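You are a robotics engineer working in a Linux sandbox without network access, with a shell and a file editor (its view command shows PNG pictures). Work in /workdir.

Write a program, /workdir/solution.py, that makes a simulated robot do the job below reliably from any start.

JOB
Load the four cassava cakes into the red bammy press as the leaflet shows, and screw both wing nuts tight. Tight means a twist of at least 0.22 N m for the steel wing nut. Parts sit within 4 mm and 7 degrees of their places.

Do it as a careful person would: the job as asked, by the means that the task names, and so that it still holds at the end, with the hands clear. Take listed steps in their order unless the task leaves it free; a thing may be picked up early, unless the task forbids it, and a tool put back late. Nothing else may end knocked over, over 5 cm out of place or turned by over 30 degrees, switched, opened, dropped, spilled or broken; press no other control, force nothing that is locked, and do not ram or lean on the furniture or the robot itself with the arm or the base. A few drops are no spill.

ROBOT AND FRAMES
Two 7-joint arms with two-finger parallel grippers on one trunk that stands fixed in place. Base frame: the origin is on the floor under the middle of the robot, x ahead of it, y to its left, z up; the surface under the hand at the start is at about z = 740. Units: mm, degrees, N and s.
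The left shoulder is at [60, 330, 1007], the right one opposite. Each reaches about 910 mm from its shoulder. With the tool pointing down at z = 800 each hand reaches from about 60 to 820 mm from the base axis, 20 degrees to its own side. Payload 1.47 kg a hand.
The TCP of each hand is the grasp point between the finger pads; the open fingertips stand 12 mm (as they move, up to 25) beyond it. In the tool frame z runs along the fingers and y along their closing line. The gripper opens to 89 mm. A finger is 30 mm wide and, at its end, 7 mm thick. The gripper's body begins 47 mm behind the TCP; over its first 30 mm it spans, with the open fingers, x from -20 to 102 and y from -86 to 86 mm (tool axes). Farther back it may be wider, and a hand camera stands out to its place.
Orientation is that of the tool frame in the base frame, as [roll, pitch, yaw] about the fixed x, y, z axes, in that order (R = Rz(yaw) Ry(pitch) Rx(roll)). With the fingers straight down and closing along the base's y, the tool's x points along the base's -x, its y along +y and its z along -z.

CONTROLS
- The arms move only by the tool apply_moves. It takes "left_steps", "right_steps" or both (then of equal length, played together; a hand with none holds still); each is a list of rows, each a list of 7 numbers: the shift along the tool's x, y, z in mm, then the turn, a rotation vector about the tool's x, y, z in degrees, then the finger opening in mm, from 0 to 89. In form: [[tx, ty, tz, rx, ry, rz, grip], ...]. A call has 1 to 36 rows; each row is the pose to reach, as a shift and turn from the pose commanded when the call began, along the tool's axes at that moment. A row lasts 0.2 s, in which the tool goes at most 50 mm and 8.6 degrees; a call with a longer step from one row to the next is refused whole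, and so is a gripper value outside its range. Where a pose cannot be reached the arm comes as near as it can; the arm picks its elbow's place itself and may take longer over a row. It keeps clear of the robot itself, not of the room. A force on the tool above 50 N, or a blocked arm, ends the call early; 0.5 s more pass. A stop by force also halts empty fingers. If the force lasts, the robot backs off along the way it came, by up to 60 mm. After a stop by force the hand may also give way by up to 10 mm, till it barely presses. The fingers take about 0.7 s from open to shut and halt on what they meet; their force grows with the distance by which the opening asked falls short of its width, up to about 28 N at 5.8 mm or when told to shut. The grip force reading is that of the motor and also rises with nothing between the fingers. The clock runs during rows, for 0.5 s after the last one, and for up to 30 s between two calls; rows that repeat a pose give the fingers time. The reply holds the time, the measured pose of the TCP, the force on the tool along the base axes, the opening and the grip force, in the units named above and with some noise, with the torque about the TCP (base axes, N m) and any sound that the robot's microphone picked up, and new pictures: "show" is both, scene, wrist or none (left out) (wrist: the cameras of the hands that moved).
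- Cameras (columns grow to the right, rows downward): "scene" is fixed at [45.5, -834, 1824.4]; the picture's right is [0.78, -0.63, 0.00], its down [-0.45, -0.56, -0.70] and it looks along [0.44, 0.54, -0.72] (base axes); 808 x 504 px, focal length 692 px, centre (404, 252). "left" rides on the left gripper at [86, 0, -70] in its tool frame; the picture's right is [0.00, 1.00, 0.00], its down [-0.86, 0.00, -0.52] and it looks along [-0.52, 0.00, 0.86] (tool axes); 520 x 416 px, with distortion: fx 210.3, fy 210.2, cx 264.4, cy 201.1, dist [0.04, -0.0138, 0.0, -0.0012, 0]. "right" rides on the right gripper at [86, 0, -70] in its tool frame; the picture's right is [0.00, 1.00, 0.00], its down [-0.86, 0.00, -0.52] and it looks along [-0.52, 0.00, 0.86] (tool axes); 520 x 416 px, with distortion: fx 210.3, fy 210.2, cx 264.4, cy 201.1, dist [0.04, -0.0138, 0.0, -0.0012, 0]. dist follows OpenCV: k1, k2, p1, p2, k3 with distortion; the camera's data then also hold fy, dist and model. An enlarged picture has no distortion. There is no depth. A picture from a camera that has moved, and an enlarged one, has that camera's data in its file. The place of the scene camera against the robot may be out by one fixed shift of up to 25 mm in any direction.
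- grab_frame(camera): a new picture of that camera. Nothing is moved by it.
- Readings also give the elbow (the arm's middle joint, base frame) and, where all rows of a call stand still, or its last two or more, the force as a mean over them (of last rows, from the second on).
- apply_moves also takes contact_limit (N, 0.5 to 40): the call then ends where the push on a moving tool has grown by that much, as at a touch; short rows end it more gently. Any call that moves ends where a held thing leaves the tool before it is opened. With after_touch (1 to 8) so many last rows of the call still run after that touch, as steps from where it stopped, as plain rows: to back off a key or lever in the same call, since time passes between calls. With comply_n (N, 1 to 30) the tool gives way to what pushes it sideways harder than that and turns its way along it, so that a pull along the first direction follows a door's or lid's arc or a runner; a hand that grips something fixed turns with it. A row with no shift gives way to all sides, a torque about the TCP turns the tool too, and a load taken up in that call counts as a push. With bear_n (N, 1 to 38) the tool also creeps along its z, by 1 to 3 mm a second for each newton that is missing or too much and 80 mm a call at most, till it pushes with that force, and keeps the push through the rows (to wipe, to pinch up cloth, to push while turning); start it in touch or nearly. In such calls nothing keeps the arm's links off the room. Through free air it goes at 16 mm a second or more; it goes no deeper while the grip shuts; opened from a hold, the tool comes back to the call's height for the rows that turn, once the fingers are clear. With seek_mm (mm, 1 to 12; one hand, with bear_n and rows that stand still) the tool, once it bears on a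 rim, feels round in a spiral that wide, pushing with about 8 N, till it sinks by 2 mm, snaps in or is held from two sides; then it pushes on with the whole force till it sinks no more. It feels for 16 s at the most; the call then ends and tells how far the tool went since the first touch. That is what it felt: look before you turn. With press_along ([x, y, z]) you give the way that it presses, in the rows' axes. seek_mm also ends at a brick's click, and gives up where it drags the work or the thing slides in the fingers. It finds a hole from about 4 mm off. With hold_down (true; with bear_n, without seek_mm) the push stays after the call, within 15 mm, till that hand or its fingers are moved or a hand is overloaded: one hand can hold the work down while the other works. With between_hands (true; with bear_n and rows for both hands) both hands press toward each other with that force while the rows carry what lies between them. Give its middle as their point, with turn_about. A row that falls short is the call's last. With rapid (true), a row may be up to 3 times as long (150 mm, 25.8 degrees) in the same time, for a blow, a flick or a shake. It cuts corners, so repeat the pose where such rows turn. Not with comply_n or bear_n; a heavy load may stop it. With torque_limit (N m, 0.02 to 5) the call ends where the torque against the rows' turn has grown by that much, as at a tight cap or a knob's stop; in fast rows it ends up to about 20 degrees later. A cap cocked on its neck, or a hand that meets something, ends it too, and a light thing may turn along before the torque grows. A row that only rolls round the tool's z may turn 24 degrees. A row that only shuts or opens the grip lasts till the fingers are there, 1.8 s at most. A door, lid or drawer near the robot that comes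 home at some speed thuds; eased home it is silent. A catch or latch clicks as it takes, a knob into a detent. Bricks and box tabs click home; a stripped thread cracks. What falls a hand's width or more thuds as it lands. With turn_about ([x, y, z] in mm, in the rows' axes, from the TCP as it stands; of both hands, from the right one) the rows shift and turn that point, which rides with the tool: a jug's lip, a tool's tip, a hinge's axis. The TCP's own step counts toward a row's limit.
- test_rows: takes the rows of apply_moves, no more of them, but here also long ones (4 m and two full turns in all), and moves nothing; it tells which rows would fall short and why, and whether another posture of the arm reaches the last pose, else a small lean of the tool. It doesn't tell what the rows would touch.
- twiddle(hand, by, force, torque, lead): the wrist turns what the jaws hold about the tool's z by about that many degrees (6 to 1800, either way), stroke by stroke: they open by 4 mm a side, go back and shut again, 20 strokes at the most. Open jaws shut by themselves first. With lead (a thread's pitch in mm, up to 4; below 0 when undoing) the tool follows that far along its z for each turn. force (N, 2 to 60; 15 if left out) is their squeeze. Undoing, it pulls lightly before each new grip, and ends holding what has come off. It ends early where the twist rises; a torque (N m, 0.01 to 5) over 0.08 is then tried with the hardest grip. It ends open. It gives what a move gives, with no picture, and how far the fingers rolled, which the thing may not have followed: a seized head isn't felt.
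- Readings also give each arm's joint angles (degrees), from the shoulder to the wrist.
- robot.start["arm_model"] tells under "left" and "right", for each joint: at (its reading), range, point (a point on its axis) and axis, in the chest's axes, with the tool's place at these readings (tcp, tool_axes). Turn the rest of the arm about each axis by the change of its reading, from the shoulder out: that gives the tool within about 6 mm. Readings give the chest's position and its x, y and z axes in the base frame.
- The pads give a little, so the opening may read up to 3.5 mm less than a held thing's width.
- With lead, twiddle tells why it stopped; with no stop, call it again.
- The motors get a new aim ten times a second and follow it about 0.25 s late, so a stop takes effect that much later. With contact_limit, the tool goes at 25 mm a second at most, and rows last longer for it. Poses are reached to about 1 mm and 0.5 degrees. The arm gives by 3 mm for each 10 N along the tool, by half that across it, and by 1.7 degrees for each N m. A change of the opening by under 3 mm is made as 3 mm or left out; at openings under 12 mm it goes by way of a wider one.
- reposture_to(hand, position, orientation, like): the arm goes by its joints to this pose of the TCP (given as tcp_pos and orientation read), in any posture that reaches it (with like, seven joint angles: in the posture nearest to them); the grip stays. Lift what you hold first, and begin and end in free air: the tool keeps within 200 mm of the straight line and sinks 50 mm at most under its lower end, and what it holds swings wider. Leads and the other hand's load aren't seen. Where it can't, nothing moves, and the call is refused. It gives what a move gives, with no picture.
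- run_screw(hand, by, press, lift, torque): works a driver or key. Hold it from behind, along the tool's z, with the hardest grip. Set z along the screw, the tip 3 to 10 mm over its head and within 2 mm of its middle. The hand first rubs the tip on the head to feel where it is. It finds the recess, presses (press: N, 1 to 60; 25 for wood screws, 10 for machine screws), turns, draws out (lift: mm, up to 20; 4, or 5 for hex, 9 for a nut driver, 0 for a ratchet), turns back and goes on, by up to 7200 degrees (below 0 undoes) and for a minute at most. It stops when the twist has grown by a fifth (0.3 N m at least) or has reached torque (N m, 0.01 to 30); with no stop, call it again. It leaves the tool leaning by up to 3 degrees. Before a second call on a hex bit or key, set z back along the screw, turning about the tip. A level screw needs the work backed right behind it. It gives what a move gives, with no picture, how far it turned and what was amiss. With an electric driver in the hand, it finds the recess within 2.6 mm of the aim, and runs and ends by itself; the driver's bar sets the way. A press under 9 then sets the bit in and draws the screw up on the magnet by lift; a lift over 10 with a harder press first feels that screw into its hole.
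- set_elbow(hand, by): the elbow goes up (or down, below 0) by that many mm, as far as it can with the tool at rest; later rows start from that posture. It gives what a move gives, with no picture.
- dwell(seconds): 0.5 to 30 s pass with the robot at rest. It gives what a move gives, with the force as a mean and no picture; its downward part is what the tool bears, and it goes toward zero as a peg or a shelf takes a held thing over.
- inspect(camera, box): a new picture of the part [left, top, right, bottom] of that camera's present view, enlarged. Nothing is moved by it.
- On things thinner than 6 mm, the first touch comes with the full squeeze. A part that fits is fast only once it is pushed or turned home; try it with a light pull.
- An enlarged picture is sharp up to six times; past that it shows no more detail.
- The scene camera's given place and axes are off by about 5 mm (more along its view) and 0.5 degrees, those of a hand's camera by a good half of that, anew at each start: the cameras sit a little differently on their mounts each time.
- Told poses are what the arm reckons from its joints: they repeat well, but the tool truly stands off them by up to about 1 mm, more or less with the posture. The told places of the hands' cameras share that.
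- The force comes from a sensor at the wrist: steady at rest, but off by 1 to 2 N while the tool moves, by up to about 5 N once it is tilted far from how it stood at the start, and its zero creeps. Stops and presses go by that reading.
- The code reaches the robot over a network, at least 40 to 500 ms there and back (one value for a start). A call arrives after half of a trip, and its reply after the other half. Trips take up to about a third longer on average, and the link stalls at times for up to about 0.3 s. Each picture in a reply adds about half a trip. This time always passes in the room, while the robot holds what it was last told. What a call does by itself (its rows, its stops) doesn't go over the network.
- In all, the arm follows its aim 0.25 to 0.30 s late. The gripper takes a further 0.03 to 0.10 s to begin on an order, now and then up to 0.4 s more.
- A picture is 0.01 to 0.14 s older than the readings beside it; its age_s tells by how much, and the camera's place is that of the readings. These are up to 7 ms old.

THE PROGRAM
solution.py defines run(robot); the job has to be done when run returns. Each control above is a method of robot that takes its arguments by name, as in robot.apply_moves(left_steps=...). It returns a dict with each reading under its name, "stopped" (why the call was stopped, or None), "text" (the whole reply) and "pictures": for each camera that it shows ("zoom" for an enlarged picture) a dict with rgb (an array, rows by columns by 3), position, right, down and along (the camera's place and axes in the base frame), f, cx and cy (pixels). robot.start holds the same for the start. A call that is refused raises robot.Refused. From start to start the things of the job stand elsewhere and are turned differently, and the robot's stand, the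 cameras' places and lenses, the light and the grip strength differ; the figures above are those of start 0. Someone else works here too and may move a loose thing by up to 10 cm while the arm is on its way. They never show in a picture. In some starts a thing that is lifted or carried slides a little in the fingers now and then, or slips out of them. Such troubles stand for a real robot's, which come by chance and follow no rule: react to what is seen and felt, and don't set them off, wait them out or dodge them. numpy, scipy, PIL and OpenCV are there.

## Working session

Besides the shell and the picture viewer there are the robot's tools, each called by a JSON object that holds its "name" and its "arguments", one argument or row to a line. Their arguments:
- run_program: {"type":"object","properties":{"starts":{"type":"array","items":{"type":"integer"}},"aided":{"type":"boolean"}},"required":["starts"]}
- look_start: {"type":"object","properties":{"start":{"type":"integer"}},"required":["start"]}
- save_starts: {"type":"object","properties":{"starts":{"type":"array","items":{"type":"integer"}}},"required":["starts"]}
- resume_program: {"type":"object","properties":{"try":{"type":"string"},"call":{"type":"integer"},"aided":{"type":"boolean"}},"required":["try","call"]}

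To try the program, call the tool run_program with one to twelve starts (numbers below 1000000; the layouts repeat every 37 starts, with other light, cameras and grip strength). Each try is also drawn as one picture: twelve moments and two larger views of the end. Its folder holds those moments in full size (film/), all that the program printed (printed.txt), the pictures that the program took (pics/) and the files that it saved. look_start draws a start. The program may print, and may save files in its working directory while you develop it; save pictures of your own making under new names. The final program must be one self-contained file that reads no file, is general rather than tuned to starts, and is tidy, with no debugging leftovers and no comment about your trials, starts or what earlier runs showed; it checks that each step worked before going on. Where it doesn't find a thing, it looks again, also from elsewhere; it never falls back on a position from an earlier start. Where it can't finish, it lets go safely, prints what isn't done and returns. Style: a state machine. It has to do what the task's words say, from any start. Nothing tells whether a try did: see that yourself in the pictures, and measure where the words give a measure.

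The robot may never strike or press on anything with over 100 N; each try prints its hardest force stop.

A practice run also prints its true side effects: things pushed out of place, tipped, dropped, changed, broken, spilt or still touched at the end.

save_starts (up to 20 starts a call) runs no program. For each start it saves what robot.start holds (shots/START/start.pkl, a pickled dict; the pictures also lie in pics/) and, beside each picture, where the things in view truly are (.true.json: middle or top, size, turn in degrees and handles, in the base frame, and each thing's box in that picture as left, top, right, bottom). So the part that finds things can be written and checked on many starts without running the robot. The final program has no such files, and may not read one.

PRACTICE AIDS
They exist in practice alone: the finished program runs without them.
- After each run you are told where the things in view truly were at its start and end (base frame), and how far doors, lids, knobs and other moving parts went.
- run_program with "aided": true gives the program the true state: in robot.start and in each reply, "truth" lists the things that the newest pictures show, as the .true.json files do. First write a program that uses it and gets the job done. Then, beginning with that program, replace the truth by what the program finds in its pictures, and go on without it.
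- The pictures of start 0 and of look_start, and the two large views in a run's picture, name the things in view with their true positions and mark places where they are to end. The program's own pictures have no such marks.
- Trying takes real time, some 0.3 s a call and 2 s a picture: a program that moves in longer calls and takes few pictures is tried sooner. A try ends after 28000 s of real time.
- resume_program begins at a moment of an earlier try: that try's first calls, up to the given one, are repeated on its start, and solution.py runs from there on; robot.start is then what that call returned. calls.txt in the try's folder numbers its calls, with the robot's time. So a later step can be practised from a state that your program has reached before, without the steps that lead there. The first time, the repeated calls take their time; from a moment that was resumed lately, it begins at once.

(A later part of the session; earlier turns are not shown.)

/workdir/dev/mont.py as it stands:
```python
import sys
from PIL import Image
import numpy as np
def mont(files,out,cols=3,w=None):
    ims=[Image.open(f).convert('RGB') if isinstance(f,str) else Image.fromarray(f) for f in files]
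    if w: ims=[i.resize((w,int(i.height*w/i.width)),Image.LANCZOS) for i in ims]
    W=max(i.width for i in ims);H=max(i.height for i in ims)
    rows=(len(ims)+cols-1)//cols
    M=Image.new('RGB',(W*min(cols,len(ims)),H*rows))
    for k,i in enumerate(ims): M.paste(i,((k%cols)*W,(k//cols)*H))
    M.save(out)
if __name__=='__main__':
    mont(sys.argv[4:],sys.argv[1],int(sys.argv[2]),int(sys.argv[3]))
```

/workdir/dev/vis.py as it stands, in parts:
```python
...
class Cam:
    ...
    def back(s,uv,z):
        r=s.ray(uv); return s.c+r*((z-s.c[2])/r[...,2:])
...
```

View /workdir/view/a.png

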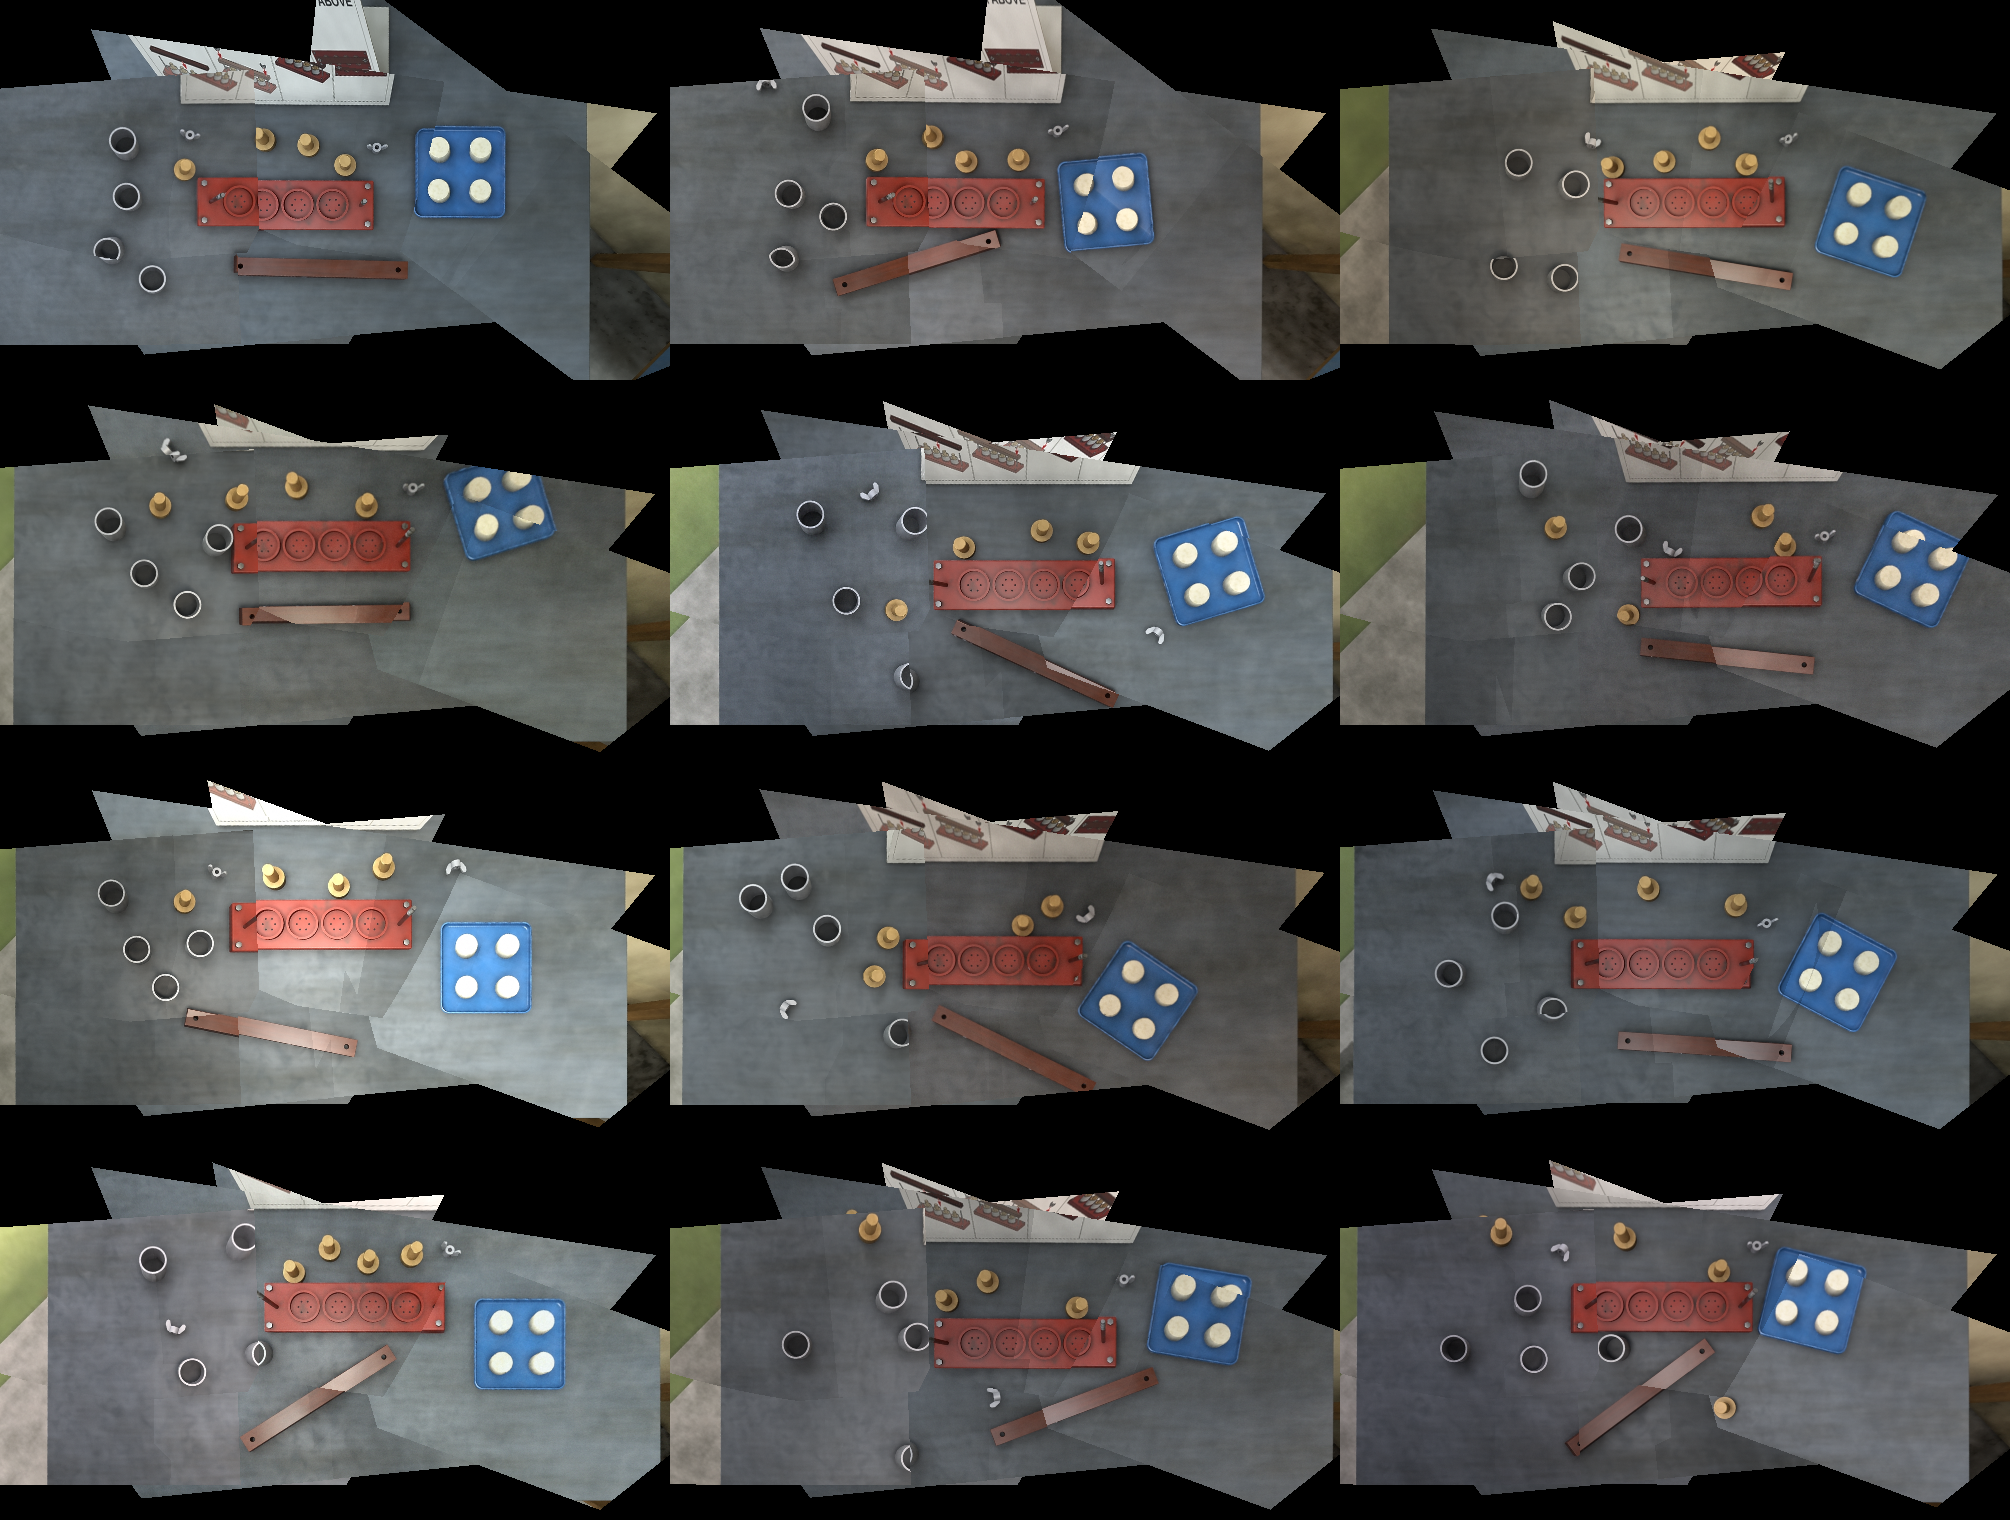

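```bash
cd /workdir
mkdir -p src; cat > src/a_head.py <<'EOF'
"""Loads four cassava cakes into the bammy press and screws both wing nuts tight.

The order is the leaflet's: rings, cakes, plungers, bar, wing nuts. Every part is found
with the hand cameras by fitting its outline, measured again in the fingers, lowered under
a force limit and checked before the next one is fetched. Units are mm, degrees and N.
"""
from collections import namedtuple

import cv2
import numpy as np
from scipy.optimize import least_squares, linear_sum_assignment
from scipy.spatial.transform import Rotation

UP = np.array([0.0, 0.0, 1.0])
TABLE = 740.0

# The press: heights in the base frame, places along its long axis.
PLATE_TOP, RIM_TOP, STUD_TOP = 760.0, 767.0, 849.5
PLATE_HALF = (178.0, 48.0)
SEATS = (-99.0, -33.0, 33.0, 99.0)
STUDS = (-153.0, 153.0)
DRAIN_RADIUS = 12.0
THREAD_PITCH = 1.25

# The leaflet stands on its lower edge and leans back.
LEAFLET_WIDTH, LEAFLET_DEPTH, LEAFLET_HEIGHT, LEAFLET_LEAN = 420.0, 195.0, 265.0, 20.0
TRAY_HALF, TRAY_FLOOR, TRAY_TOP = 90.0, 744.0, 752.0


# ---------------------------------------------------------------- geometry

def unit(v):
    v = np.asarray(v, float)
    return v / (np.linalg.norm(v, axis=-1, keepdims=True) + 1e-12)


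def wrap(angle):
    return (angle + 180.0) % 360.0 - 180.0


def turn(vector):
    """Rotation matrix of a rotation vector in degrees."""
    return Rotation.from_rotvec(vector, degrees=True).as_matrix()


def turn_vector(matrix):
    return Rotation.from_matrix(matrix).as_rotvec(degrees=True)


def about_z(angle):
    return turn(np.multiply.outer(angle, UP))


def heading(v):
    return np.degrees(np.arctan2(v[..., 1], v[..., 0]))


def toward(angle):
    a = np.radians(angle)
    return np.stack([np.cos(a), np.sin(a), np.zeros_like(a)], -1)


def angle_between(a, b):
    return np.degrees(np.arccos(np.clip(unit(a) @ unit(b), -1, 1)))


def flat_distance(a, b):
    return float(np.hypot(a[0] - b[0], a[1] - b[1]))


class Pose:
    """A frame: its origin p and its axes, the columns of R."""

    def __init__(self, p, R=None):
        self.p = np.array(p, float)
        self.R = np.eye(3) if R is None else np.array(R, float)

    def __call__(self, points):
        return np.asarray(points, float) @ self.R.T + self.p

    def __matmul__(self, other):
        return Pose(self(other.p), self.R @ other.R)

    def local(self, points):
        return (np.asarray(points, float) - self.p) @ self.R

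    def inverse(self):
        return Pose(-self.p @ self.R, self.R.T)

    def shifted(self, by):
        return Pose(self.p + by, self.R)

    def raised(self, by):
        return self.shifted(by * UP)

    @property
    def axis(self):
        return self.R[:, 2]

    @property
    def lean(self):
        return angle_between(self.axis, UP)
EOF
cat > src/b_shapes.py <<'EOF'


# ---------------------------------------------------------------- shapes of the parts

def prism(corners, low, high, axes=(0, 1, 2)):
    """A convex polygon (counterclockwise) drawn out from low to high, as (planes, corners)."""
    corners = np.array(corners, float)
    along = unit(np.roll(corners, -1, 0) - corners)
    out = np.c_[along[:, 1], -along[:, 0]]
    normals = np.vstack([np.c_[out, np.zeros(len(out))], UP, -UP])
    offsets = np.r_[(out * corners).sum(1), high, -low]
    points = np.vstack([np.c_[corners, np.full(len(corners), h)] for h in (low, high)])
    order = np.argsort(axes)
    return (normals[:, order], offsets), points[:, order]


def block(x, y, z):
    return prism([(x[0], y[0]), (x[1], y[0]), (x[1], y[1]), (x[0], y[1])], *z)


def drum(radius, low, high, x=0.0):
    return prism(toward(np.arange(0.0, 360.0, 15.0))[:, :2] * radius + (x, 0), low, high)


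def circle(radius, height, x=0.0):
    angles = np.linspace(0, 360, int(np.clip(radius * 3, 20, 60)), endpoint=False)
    return toward(angles) * radius + (x, 0, height), toward(angles + 90)


def segment(a, b, spacing=1.5):
    a, b = np.array(a, float), np.array(b, float)
    count = max(1, int(np.linalg.norm(b - a) / spacing))
    share = (np.arange(count)[:, None] + 0.5) / count
    return a + (b - a) * share, np.tile(unit(b - a), (count, 1))


def hidden(points, eye, solids):
    """Which points lie behind or inside one of the solids, seen from the eye."""
    result = np.zeros(len(points), bool)
    for (normals, offsets), _ in solids:
        room = offsets - 0.3 - points @ normals.T
        rate = (eye - points) @ normals.T
        reach = room / np.where(np.abs(rate) < 1e-9, 1e-9, rate)
        enter = np.where(rate < 0, reach, 0).max(1)
        leave = np.where(rate >= 0, reach, 1).min(1)
        result |= np.maximum(enter, 0) < np.minimum(leave, 1)
    return result


class Shape:
    """Edges that a camera sees of a thing; z is its axis and its foot is at z = 0."""

    def __init__(self, solids, edges, walls=()):
        self.solids, self.walls = solids, walls
        self.points = np.vstack([e[0] for e in edges])
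        self.tangents = np.vstack([e[1] for e in edges])
        self.corners = np.vstack([s[1] for s in solids])
        self.middle = (self.corners.min(0) + self.corners.max(0)) / 2
        self.size = np.linalg.norm(self.corners - self.middle, axis=1).max()

    def outline(self, pose, eye, screens=()):
        """Visible edge points and their tangents in the thing's own frame."""
        here = pose.local(eye)
        edges = [(self.points, self.tangents)]
        for radius, low, high in self.walls:
            span = np.degrees(np.arccos(min(1.0, radius / (np.hypot(*here[:2]) + 1e-6))))
            for side in (-span, span):
                foot = toward(heading(here) + side) * radius
                edges.append(segment(foot + low * UP, foot + high * UP, 2.0))
        points, tangents = (np.vstack(column) for column in zip(*edges))
        seen = ~hidden(points, here, self.solids)
        for solids, place in screens:
            seen &= ~hidden(place.local(pose(points)), place.local(eye), solids)
        return points[seen], tangents[seen]

    def resting(self, R, at, floor=TABLE):
        """The pose with these axes whose middle is over `at` and which touches the floor."""
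        middle = R @ self.middle
        return Pose([at[0] - middle[0], at[1] - middle[1], floor - (self.corners @ R[2]).min()], R)


def nut_shape():
    wing = np.array([(8.0, 1.5), (12.0, 2.7), (19.7, 13.5), (19.7, 20.3), (16.9, 23.0),
                     (12.9, 22.3), (8.0, 11.5)])
    solids = [drum(8.8, 0, 12)]
    edges = [circle(r, h) for r in (8.8, 4.2) for h in (0, 12)]
    for side in (1, -1):
        corners = (wing * (side, 1))[::side]
        solids.append(prism(corners, -2, 2, axes=(0, 2, 1)))
        edges += [segment((a[0], y, a[1]), (b[0], y, b[1]))
                  for a, b in zip(corners, corners[1:]) for y in (-1.8, 1.8)]
    return Shape(solids, edges, [(8.8, 0, 12)])


def bar_shape():
    edges = [segment((-170, y, z), (170, y, z), 6.0) for y in (-17, 17) for z in (0, 18)]
    edges += [segment((x, -16, z), (x, 16, z), 2.5) for x in (-172, 172) for z in (0, 18)]
    edges += [circle(5.0, 18, x) for x in STUDS]
    return Shape([block((-172, 172), (-17, 17), (0, 18))], edges)


SHAPES = {
    "ring": Shape([drum(25.5, 0, 36)], [circle(r, h) for r in (25.4, 22.4) for h in (0, 36)],
                  [(25.4, 0, 36)]),
    "cake": Shape([drum(21.0, 2, 20), drum(19.3, 0, 22)],
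                  [circle(19.2, 22), circle(19.2, 0), circle(20.9, 2)], [(20.9, 2, 20)]),
    "plunger": Shape([drum(21.5, 0, 10), drum(11.0, 10, 40)],
                     [circle(21.4, 10), circle(21.4, 0), circle(11.0, 10), circle(10.6, 40)],
                     [(21.4, 0, 10), (11.0, 10, 39)]),
    "bar": bar_shape(),
    "nut": nut_shape(),
    "seat": Shape([drum(30.5, -7, 0)], [circle(26.25, 0), circle(30.45, 0)]),
    "stud": Shape([drum(4.0, -89, -1), drum(3.0, -1, 0)], [circle(3.0, 0)], [(4.0, -70, -2)]),
}


def fingertip(opening):
    """How far the fingertips stand beyond the TCP; the linkage lengthens as it shuts."""
    return float(np.sqrt(55.0 ** 2 - (opening / 2 - 9.0) ** 2) - 29.7)


def gripper_solids(opening):
    """The parts of the gripper that its own camera sees, in the tool frame."""
    tip, half = fingertip(opening), opening / 2
    solids = [block((-26, 26), (-54, 54), (-150, -45))]
    for side in (1, -1):
        for width, out, low, high in ((17, 8, 43, -1), (10, 14, 43, 6), (16, 55, 90, 38)):
            y = sorted((side * (half + 1), side * (half + out)))
            solids.append(block((-width, width), y, (tip - low, tip - high)))
    return solids
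EOF
cat > src/c_view.py <<'EOF'


# ---------------------------------------------------------------- pictures

Fit = namedtuple("Fit", "pose quality count")

# How far a fit may move a thing: along x, y, z (mm) and about them (degrees).
ON_THE_FLAT = (20, 20, 0.01, 0.01, 0.01, 20)
FREELY = (20, 20, 20, 20, 20, 20)


class View:
    """An enlarged hand camera picture: a pinhole camera with its image."""

    def __init__(self, picture, correction=np.zeros(6), screens=()):
        self.picture, self.rgb, self.screens = picture, picture["rgb"], list(screens)
        left, _, right = np.linalg.svd(np.array([picture[k] for k in ("right", "down", "along")]).T)
        self.told = Pose(picture["position"], left @ right)
        self.focal = float(picture["f"])
        self.centre = np.array([picture["cx"], picture["cy"]]) - 0.5
        self.limits = np.array(self.rgb.shape[1::-1])
        self.correct(correction)
        self._fields = {}

    def correct(self, correction):
        self.camera = self.told @ Pose(correction[:3], turn(correction[3:]))
        self.eye = self.camera.p
        return self

    def project(self, points):
        q = self.camera.local(points)
        return q[..., :2] / np.maximum(q[..., 2:], 1.0) * self.focal + self.centre

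    def lift(self, pixels, z):
        """Where the rays through these pixels meet the level z."""
        x = (np.asarray(pixels, float) - self.centre) / self.focal
        rays = np.concatenate([x, np.ones(x.shape[:-1] + (1,))], -1) @ self.camera.R.T
        return self.eye + rays * ((z - self.eye[2]) / np.minimum(rays[..., 2:], -1e-3))

    def contains(self, pixels, margin=2):
        return ((pixels >= margin) & (pixels < self.limits - 1 - margin)).all(-1)

    def scale(self, point):
        """Pixels per mm at this point."""
        return self.focal / max(self.camera.local(point)[2], 30.0)

    def sample(self, image, pixels):
        pixels = np.clip(pixels, -9999, 9999).astype(np.float32)
        return cv2.remap(image, pixels[..., 0], pixels[..., 1], cv2.INTER_LINEAR)

    def cover(self, solids, pose, grow=0.0):
        """Mask of the pixels that these solids cover."""
        mask = np.zeros(self.rgb.shape[:2], np.uint8)
        for _, corners in solids:
            points = pose(corners)
            points = points[self.camera.local(points)[:, 2] > 10]
            if len(points) > 2:
                hull = cv2.convexHull(np.clip(self.project(points), -9999, 9999).round().astype(np.int32))
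                cv2.fillConvexPoly(mask, hull, 1)
                cv2.polylines(mask, [hull], True, 1, min(200, 1 + int(2 * grow * self.scale(points.mean(0)))))
        return mask > 0

    def field(self, name):
        """Smoothed brightness, hue and edge images, made when first asked for."""
        if not self._fields:
            soft = cv2.GaussianBlur(self.rgb.astype(np.float32), (0, 0), 1.0)
            tone = np.sqrt(soft + 8) * 20
            gx, gy = (cv2.Sobel(tone, cv2.CV_32F, *d, ksize=3, scale=1 / 8) for d in ((1, 0), (0, 1)))
            power = (gx * gx + gy * gy).sum(2)
            floor = max(1.5, 2.2 * float(np.sqrt(np.percentile(power, 40))))
            double = np.dstack([(gx * gx - gy * gy).sum(2), 2 * (gx * gy).sum(2)])
            self._fields = {"tone": tone, "floor": floor, "hsv": cv2.cvtColor(soft / 255, cv2.COLOR_RGB2HSV),
                            "soft": soft, "grain": double / (power + (1.5 * floor) ** 2)[..., None]}
        return self._fields[name]

    def trace(self, points, tangents):
        """Pixels and image normals of edge points."""
        pixels = self.project(points)
        along = unit(self.project(points + 0.05 * tangents) - pixels)
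        return pixels, np.c_[along[:, 1], -along[:, 0]]

    def find_edges(self, pixels, normals, reach):
        """Offset to the best edge along each normal, and whether there is one."""
        steps = np.arange(-reach - 1, reach + 1.01, 0.5)
        lines = pixels[:, None] + steps[None, :, None] * normals[:, None]
        tone = self.sample(self.field("tone"), lines)
        slope = np.linalg.norm(tone[:, 2:] - tone[:, :-2], axis=2)
        before, here, after = slope[:, :-2], slope[:, 1:-1], slope[:, 2:]
        steps, floor = steps[2:-2], self.field("floor")
        peaks = (here >= before) & (here >= after) & (here > floor)
        merit = peaks * np.minimum(here, 6 * floor) * np.exp(-(steps / reach) ** 2)
        rows, best = np.arange(len(pixels)), merit.argmax(1)
        a, b, c = before[rows, best], here[rows, best], after[rows, best]
        offsets = steps[best] + np.clip(0.25 * (a - c) / (a - 2 * b + c - 1e-6), -0.25, 0.25)
        found = pixels + offsets[:, None] * normals
        grain = self.sample(self.field("grain"), found[None])[0]
        aligned = (unit(grain) * doubled(normals)).sum(1) > 0.6
        return offsets, (merit[rows, best] > 0) & aligned

    def visible(self, shape, pose, screens=()):
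        points, tangents = shape.outline(pose, self.eye, self.screens + list(screens))
        inside = self.contains(self.project(pose(points)), 4)
        return points[inside], tangents[inside]

    def search(self, shape, poses, radius, screens=(), keep=3):
        """Slides each pose over a level disc and gives the best matches of the outline."""
        middle = poses[0](shape.middle)
        step = max(1.0, 1.2 / self.scale(middle), radius / 25)
        grain = cv2.GaussianBlur(self.field("grain"), (0, 0), 0.45 * step * self.scale(middle))
        line = np.arange(-radius, radius + 0.01, step)
        shifts = np.array([(x, y, 0) for x in line for y in line if np.hypot(x, y) <= radius])
        matches = []
        for pose in poses:
            points, tangents = self.visible(shape, pose, screens)
            if len(points) < 12:
                continue
            thin = slice(None, None, 1 + len(points) // 130)
            points, tangents = pose(points[thin]), tangents[thin] @ pose.R.T
            want = doubled(self.trace(points, tangents)[1])
            scores = (self.sample(grain, self.project(points + shifts[:, None])) * want).sum(2).mean(1)
            matches.append((scores.max(), pose.shifted(shifts[scores.argmax()])))
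        return [pose for _, pose in sorted(matches, key=lambda m: -m[0])[:keep]]

    def fit(self, shape, start, freedom=ON_THE_FLAT, screens=(), frame=np.eye(3), reaches=(1.6, 1.0, 0.7)):
        """Draws the outline onto the picture's edges; freedom counts along the frame's axes."""
        middle, freedom = start(shape.middle), np.array(freedom, float)
        scale = self.scale(middle)

        def moved(x):
            R = turn(frame @ (x[3:] * freedom[3:]))
            return Pose(middle + frame @ (x[:3] * freedom[:3]) + R @ (start.p - middle), R @ start.R)

        x = np.zeros(6)
        for reach in (*reaches, None):
            pose = moved(x)
            points, tangents = self.visible(shape, pose, screens)
            if len(points) < 12:
                return Fit(pose, 0.0, 0)
            pixels, normals = self.trace(pose(points), tangents @ pose.R.T)
            offsets, good = self.find_edges(pixels, normals, max(2.0, round((reach or 0.7) * scale)))
            if reach is None or good.sum() < 8:
                return Fit(pose, float(np.mean(good & (np.abs(offsets) < max(0.9, 0.4 * scale)))), len(points))
            edges = pixels + offsets[:, None] * normals
            noise = max(0.5, 0.2 * scale)
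            for _ in range(4):
                def misses(y):
                    return ((self.project(moved(y)(points[good])) - edges[good]) * normals[good]).sum(1) / noise
                miss = misses(x)
                slopes = np.array([(misses(x + 1e-3 * e) - miss) / 1e-3 for e in np.eye(6)]).T
                weights = 0.25 / (1 + miss ** 2)
                x = x - np.linalg.solve(slopes.T @ (slopes * weights[:, None]) + np.eye(6),
                                        slopes.T @ (miss * weights) + x)

    def locate(self, shape, poses, radius, freedom=ON_THE_FLAT, screens=(), keep=3):
        fits = [self.fit(shape, pose, freedom, screens) for pose in self.search(shape, poses, radius, screens, keep)]
        return max(fits, key=lambda f: f.quality, default=Fit(poses[0], 0.0, 0))


def doubled(normals):
    """Directions as double angles, so that an edge matches whichever side is the brighter."""
    return np.c_[normals[:, 0] ** 2 - normals[:, 1] ** 2, 2 * normals[:, 0] * normals[:, 1]]
EOF
cat > dev/lib.py <<'EOF'
import glob,json,pickle,sys,time
import numpy as np
from PIL import Image
np.set_printoptions(precision=2,suppress=True,linewidth=200)
for _f in sorted(glob.glob('/workdir/src/*.py')): exec(compile(open(_f).read(),_f,'exec'))
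sys.path.insert(0,'/workdir/dev')
from mont import mont
def load(path):
    path=path[:-4] if path.endswith('.png') else path
    d=json.load(open(path+'.json')); d['rgb']=np.array(Image.open(path+'.png').convert('RGB')); return d
def overlay(v,shape,pose,im=None,col=(0,255,0),k=1,screens=()):
    im=cv2.resize(v.rgb,None,fx=k,fy=k,interpolation=cv2.INTER_CUBIC) if im is None else im
    P,_=v.visible(shape,pose,screens)
    for u in (v.project(pose(P))+.5)*k-.5: cv2.circle(im,(int(u[0]*16),int(u[1]*16)),14,col,-1,cv2.LINE_AA,4)
    return im
EOF
cat > tmp_a.py <<'EOF'
exec(open('dev/lib.py').read())
fix=np.load('dev/fix11.npy')[6:12]; fix[:3]+=np.array([0,.517,-.856])*2.2; np.save('dev/fix11b.npy',fix)
V=lambda r,i:View(load(f'runs/{r}/pics/{i:03d}_zoom'),fix)
ims=[]
def go(v,k,poses,rad=8,fr=ON_THE_FLAT):
    t=time.time(); f=v.locate(SHAPES[k],poses,rad,fr); print(k,f.pose.p,f.pose(SHAPES[k].middle),round(f.pose.lean,1),heading(f.pose.R[:,0]).round(1),round(f.quality,2),f.count,round(time.time()-t,2)); ims.append(overlay(v,SHAPES[k],f.pose))
go(V('005_start11',48),'cake',[Pose([558,-381,744])])
go(V('005_start11',53),'plunger',[Pose([681,-204,740])])
go(V('005_start11',44),'plunger',[Pose([663,-262,740])])
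go(V('005_start11',58),'ring',[Pose([372,52,740])])
go(V('005_start11',67),'ring',[Pose([372,52,740])])
go(V('005_start11',57),'bar',[Pose([388,-177,740],about_z(-59))])
go(V('005_start11',23),'stud',[Pose([593,-294,849.5])])
go(V('005_start11',37),'stud',[Pose([593,12,849.5])])
go(V('005_start11',12),'seat',[Pose([593,-108,767])])
N=SHAPES['nut']
H=lambda at:[N.resting(about_z(a),at) for a in range(0,180,15)]+[N.resting(about_z(a)@turn([90,0,0]),at) for a in range(0,360,15)]
go(V('003_start11',5),'nut',H([514,-105]))
go(V('003_start11',16),'nut',H([740,-351]))
go(V('005_start11',44),'nut',H([740,-351]))
mont(ims,'view/a.png',4)
EOF
python3 tmp_a.py
```

```text
cake [ 558.59 -380.55  744.  ] [ 558.59 -380.55  755.  ] 0.0 -3.9 0.86 104 0.05
plunger [ 681.96 -204.11  740.  ] [ 681.96 -204.11  760.  ] 0.0 4.0 0.88 164 0.04
plunger [ 664.74 -261.32  740.  ] [ 664.74 -261.32  760.  ] 0.0 5.5 0.56 167 0.04
ring [371.94  51.73 740.  ] [371.94  51.73 758.  ] 0.0 -2.3 0.82 185 0.04
ring [371.88  51.78 740.  ] [371.88  51.78 758.  ] 0.0 -2.3 0.88 185 0.04
bar [ 388.56 -176.92  740.  ] [ 388.56 -176.92  749.  ] 0.0 -59.3 0.89 79 0.04
stud [ 592.88 -294.53  849.5 ] [ 592.88 -294.53  805.  ] 0.0 9.9 0.92 88 0.04
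stud [592.77  12.16 849.5 ] [592.77  12.16 805.  ] 0.0 0.9 0.93 86 0.04
seat [ 592.89 -108.22  767.  ] [ 592.89 -108.22  763.5 ] 0.0 4.5 0.93 120 0.04
nut [514.35 -93.72 748.8 ] [ 513.87 -105.21  748.8 ] 90.0 -2.4 0.61 136 0.12
nut [ 740.09 -350.86  740.  ] [ 740.09 -350.86  751.5 ] 0.0 99.9 0.91 139 0.12
nut [ 738.9  -350.74  740.  ] [ 738.9  -350.74  751.5 ] 0.0 99.5 0.73 139 0.12
```

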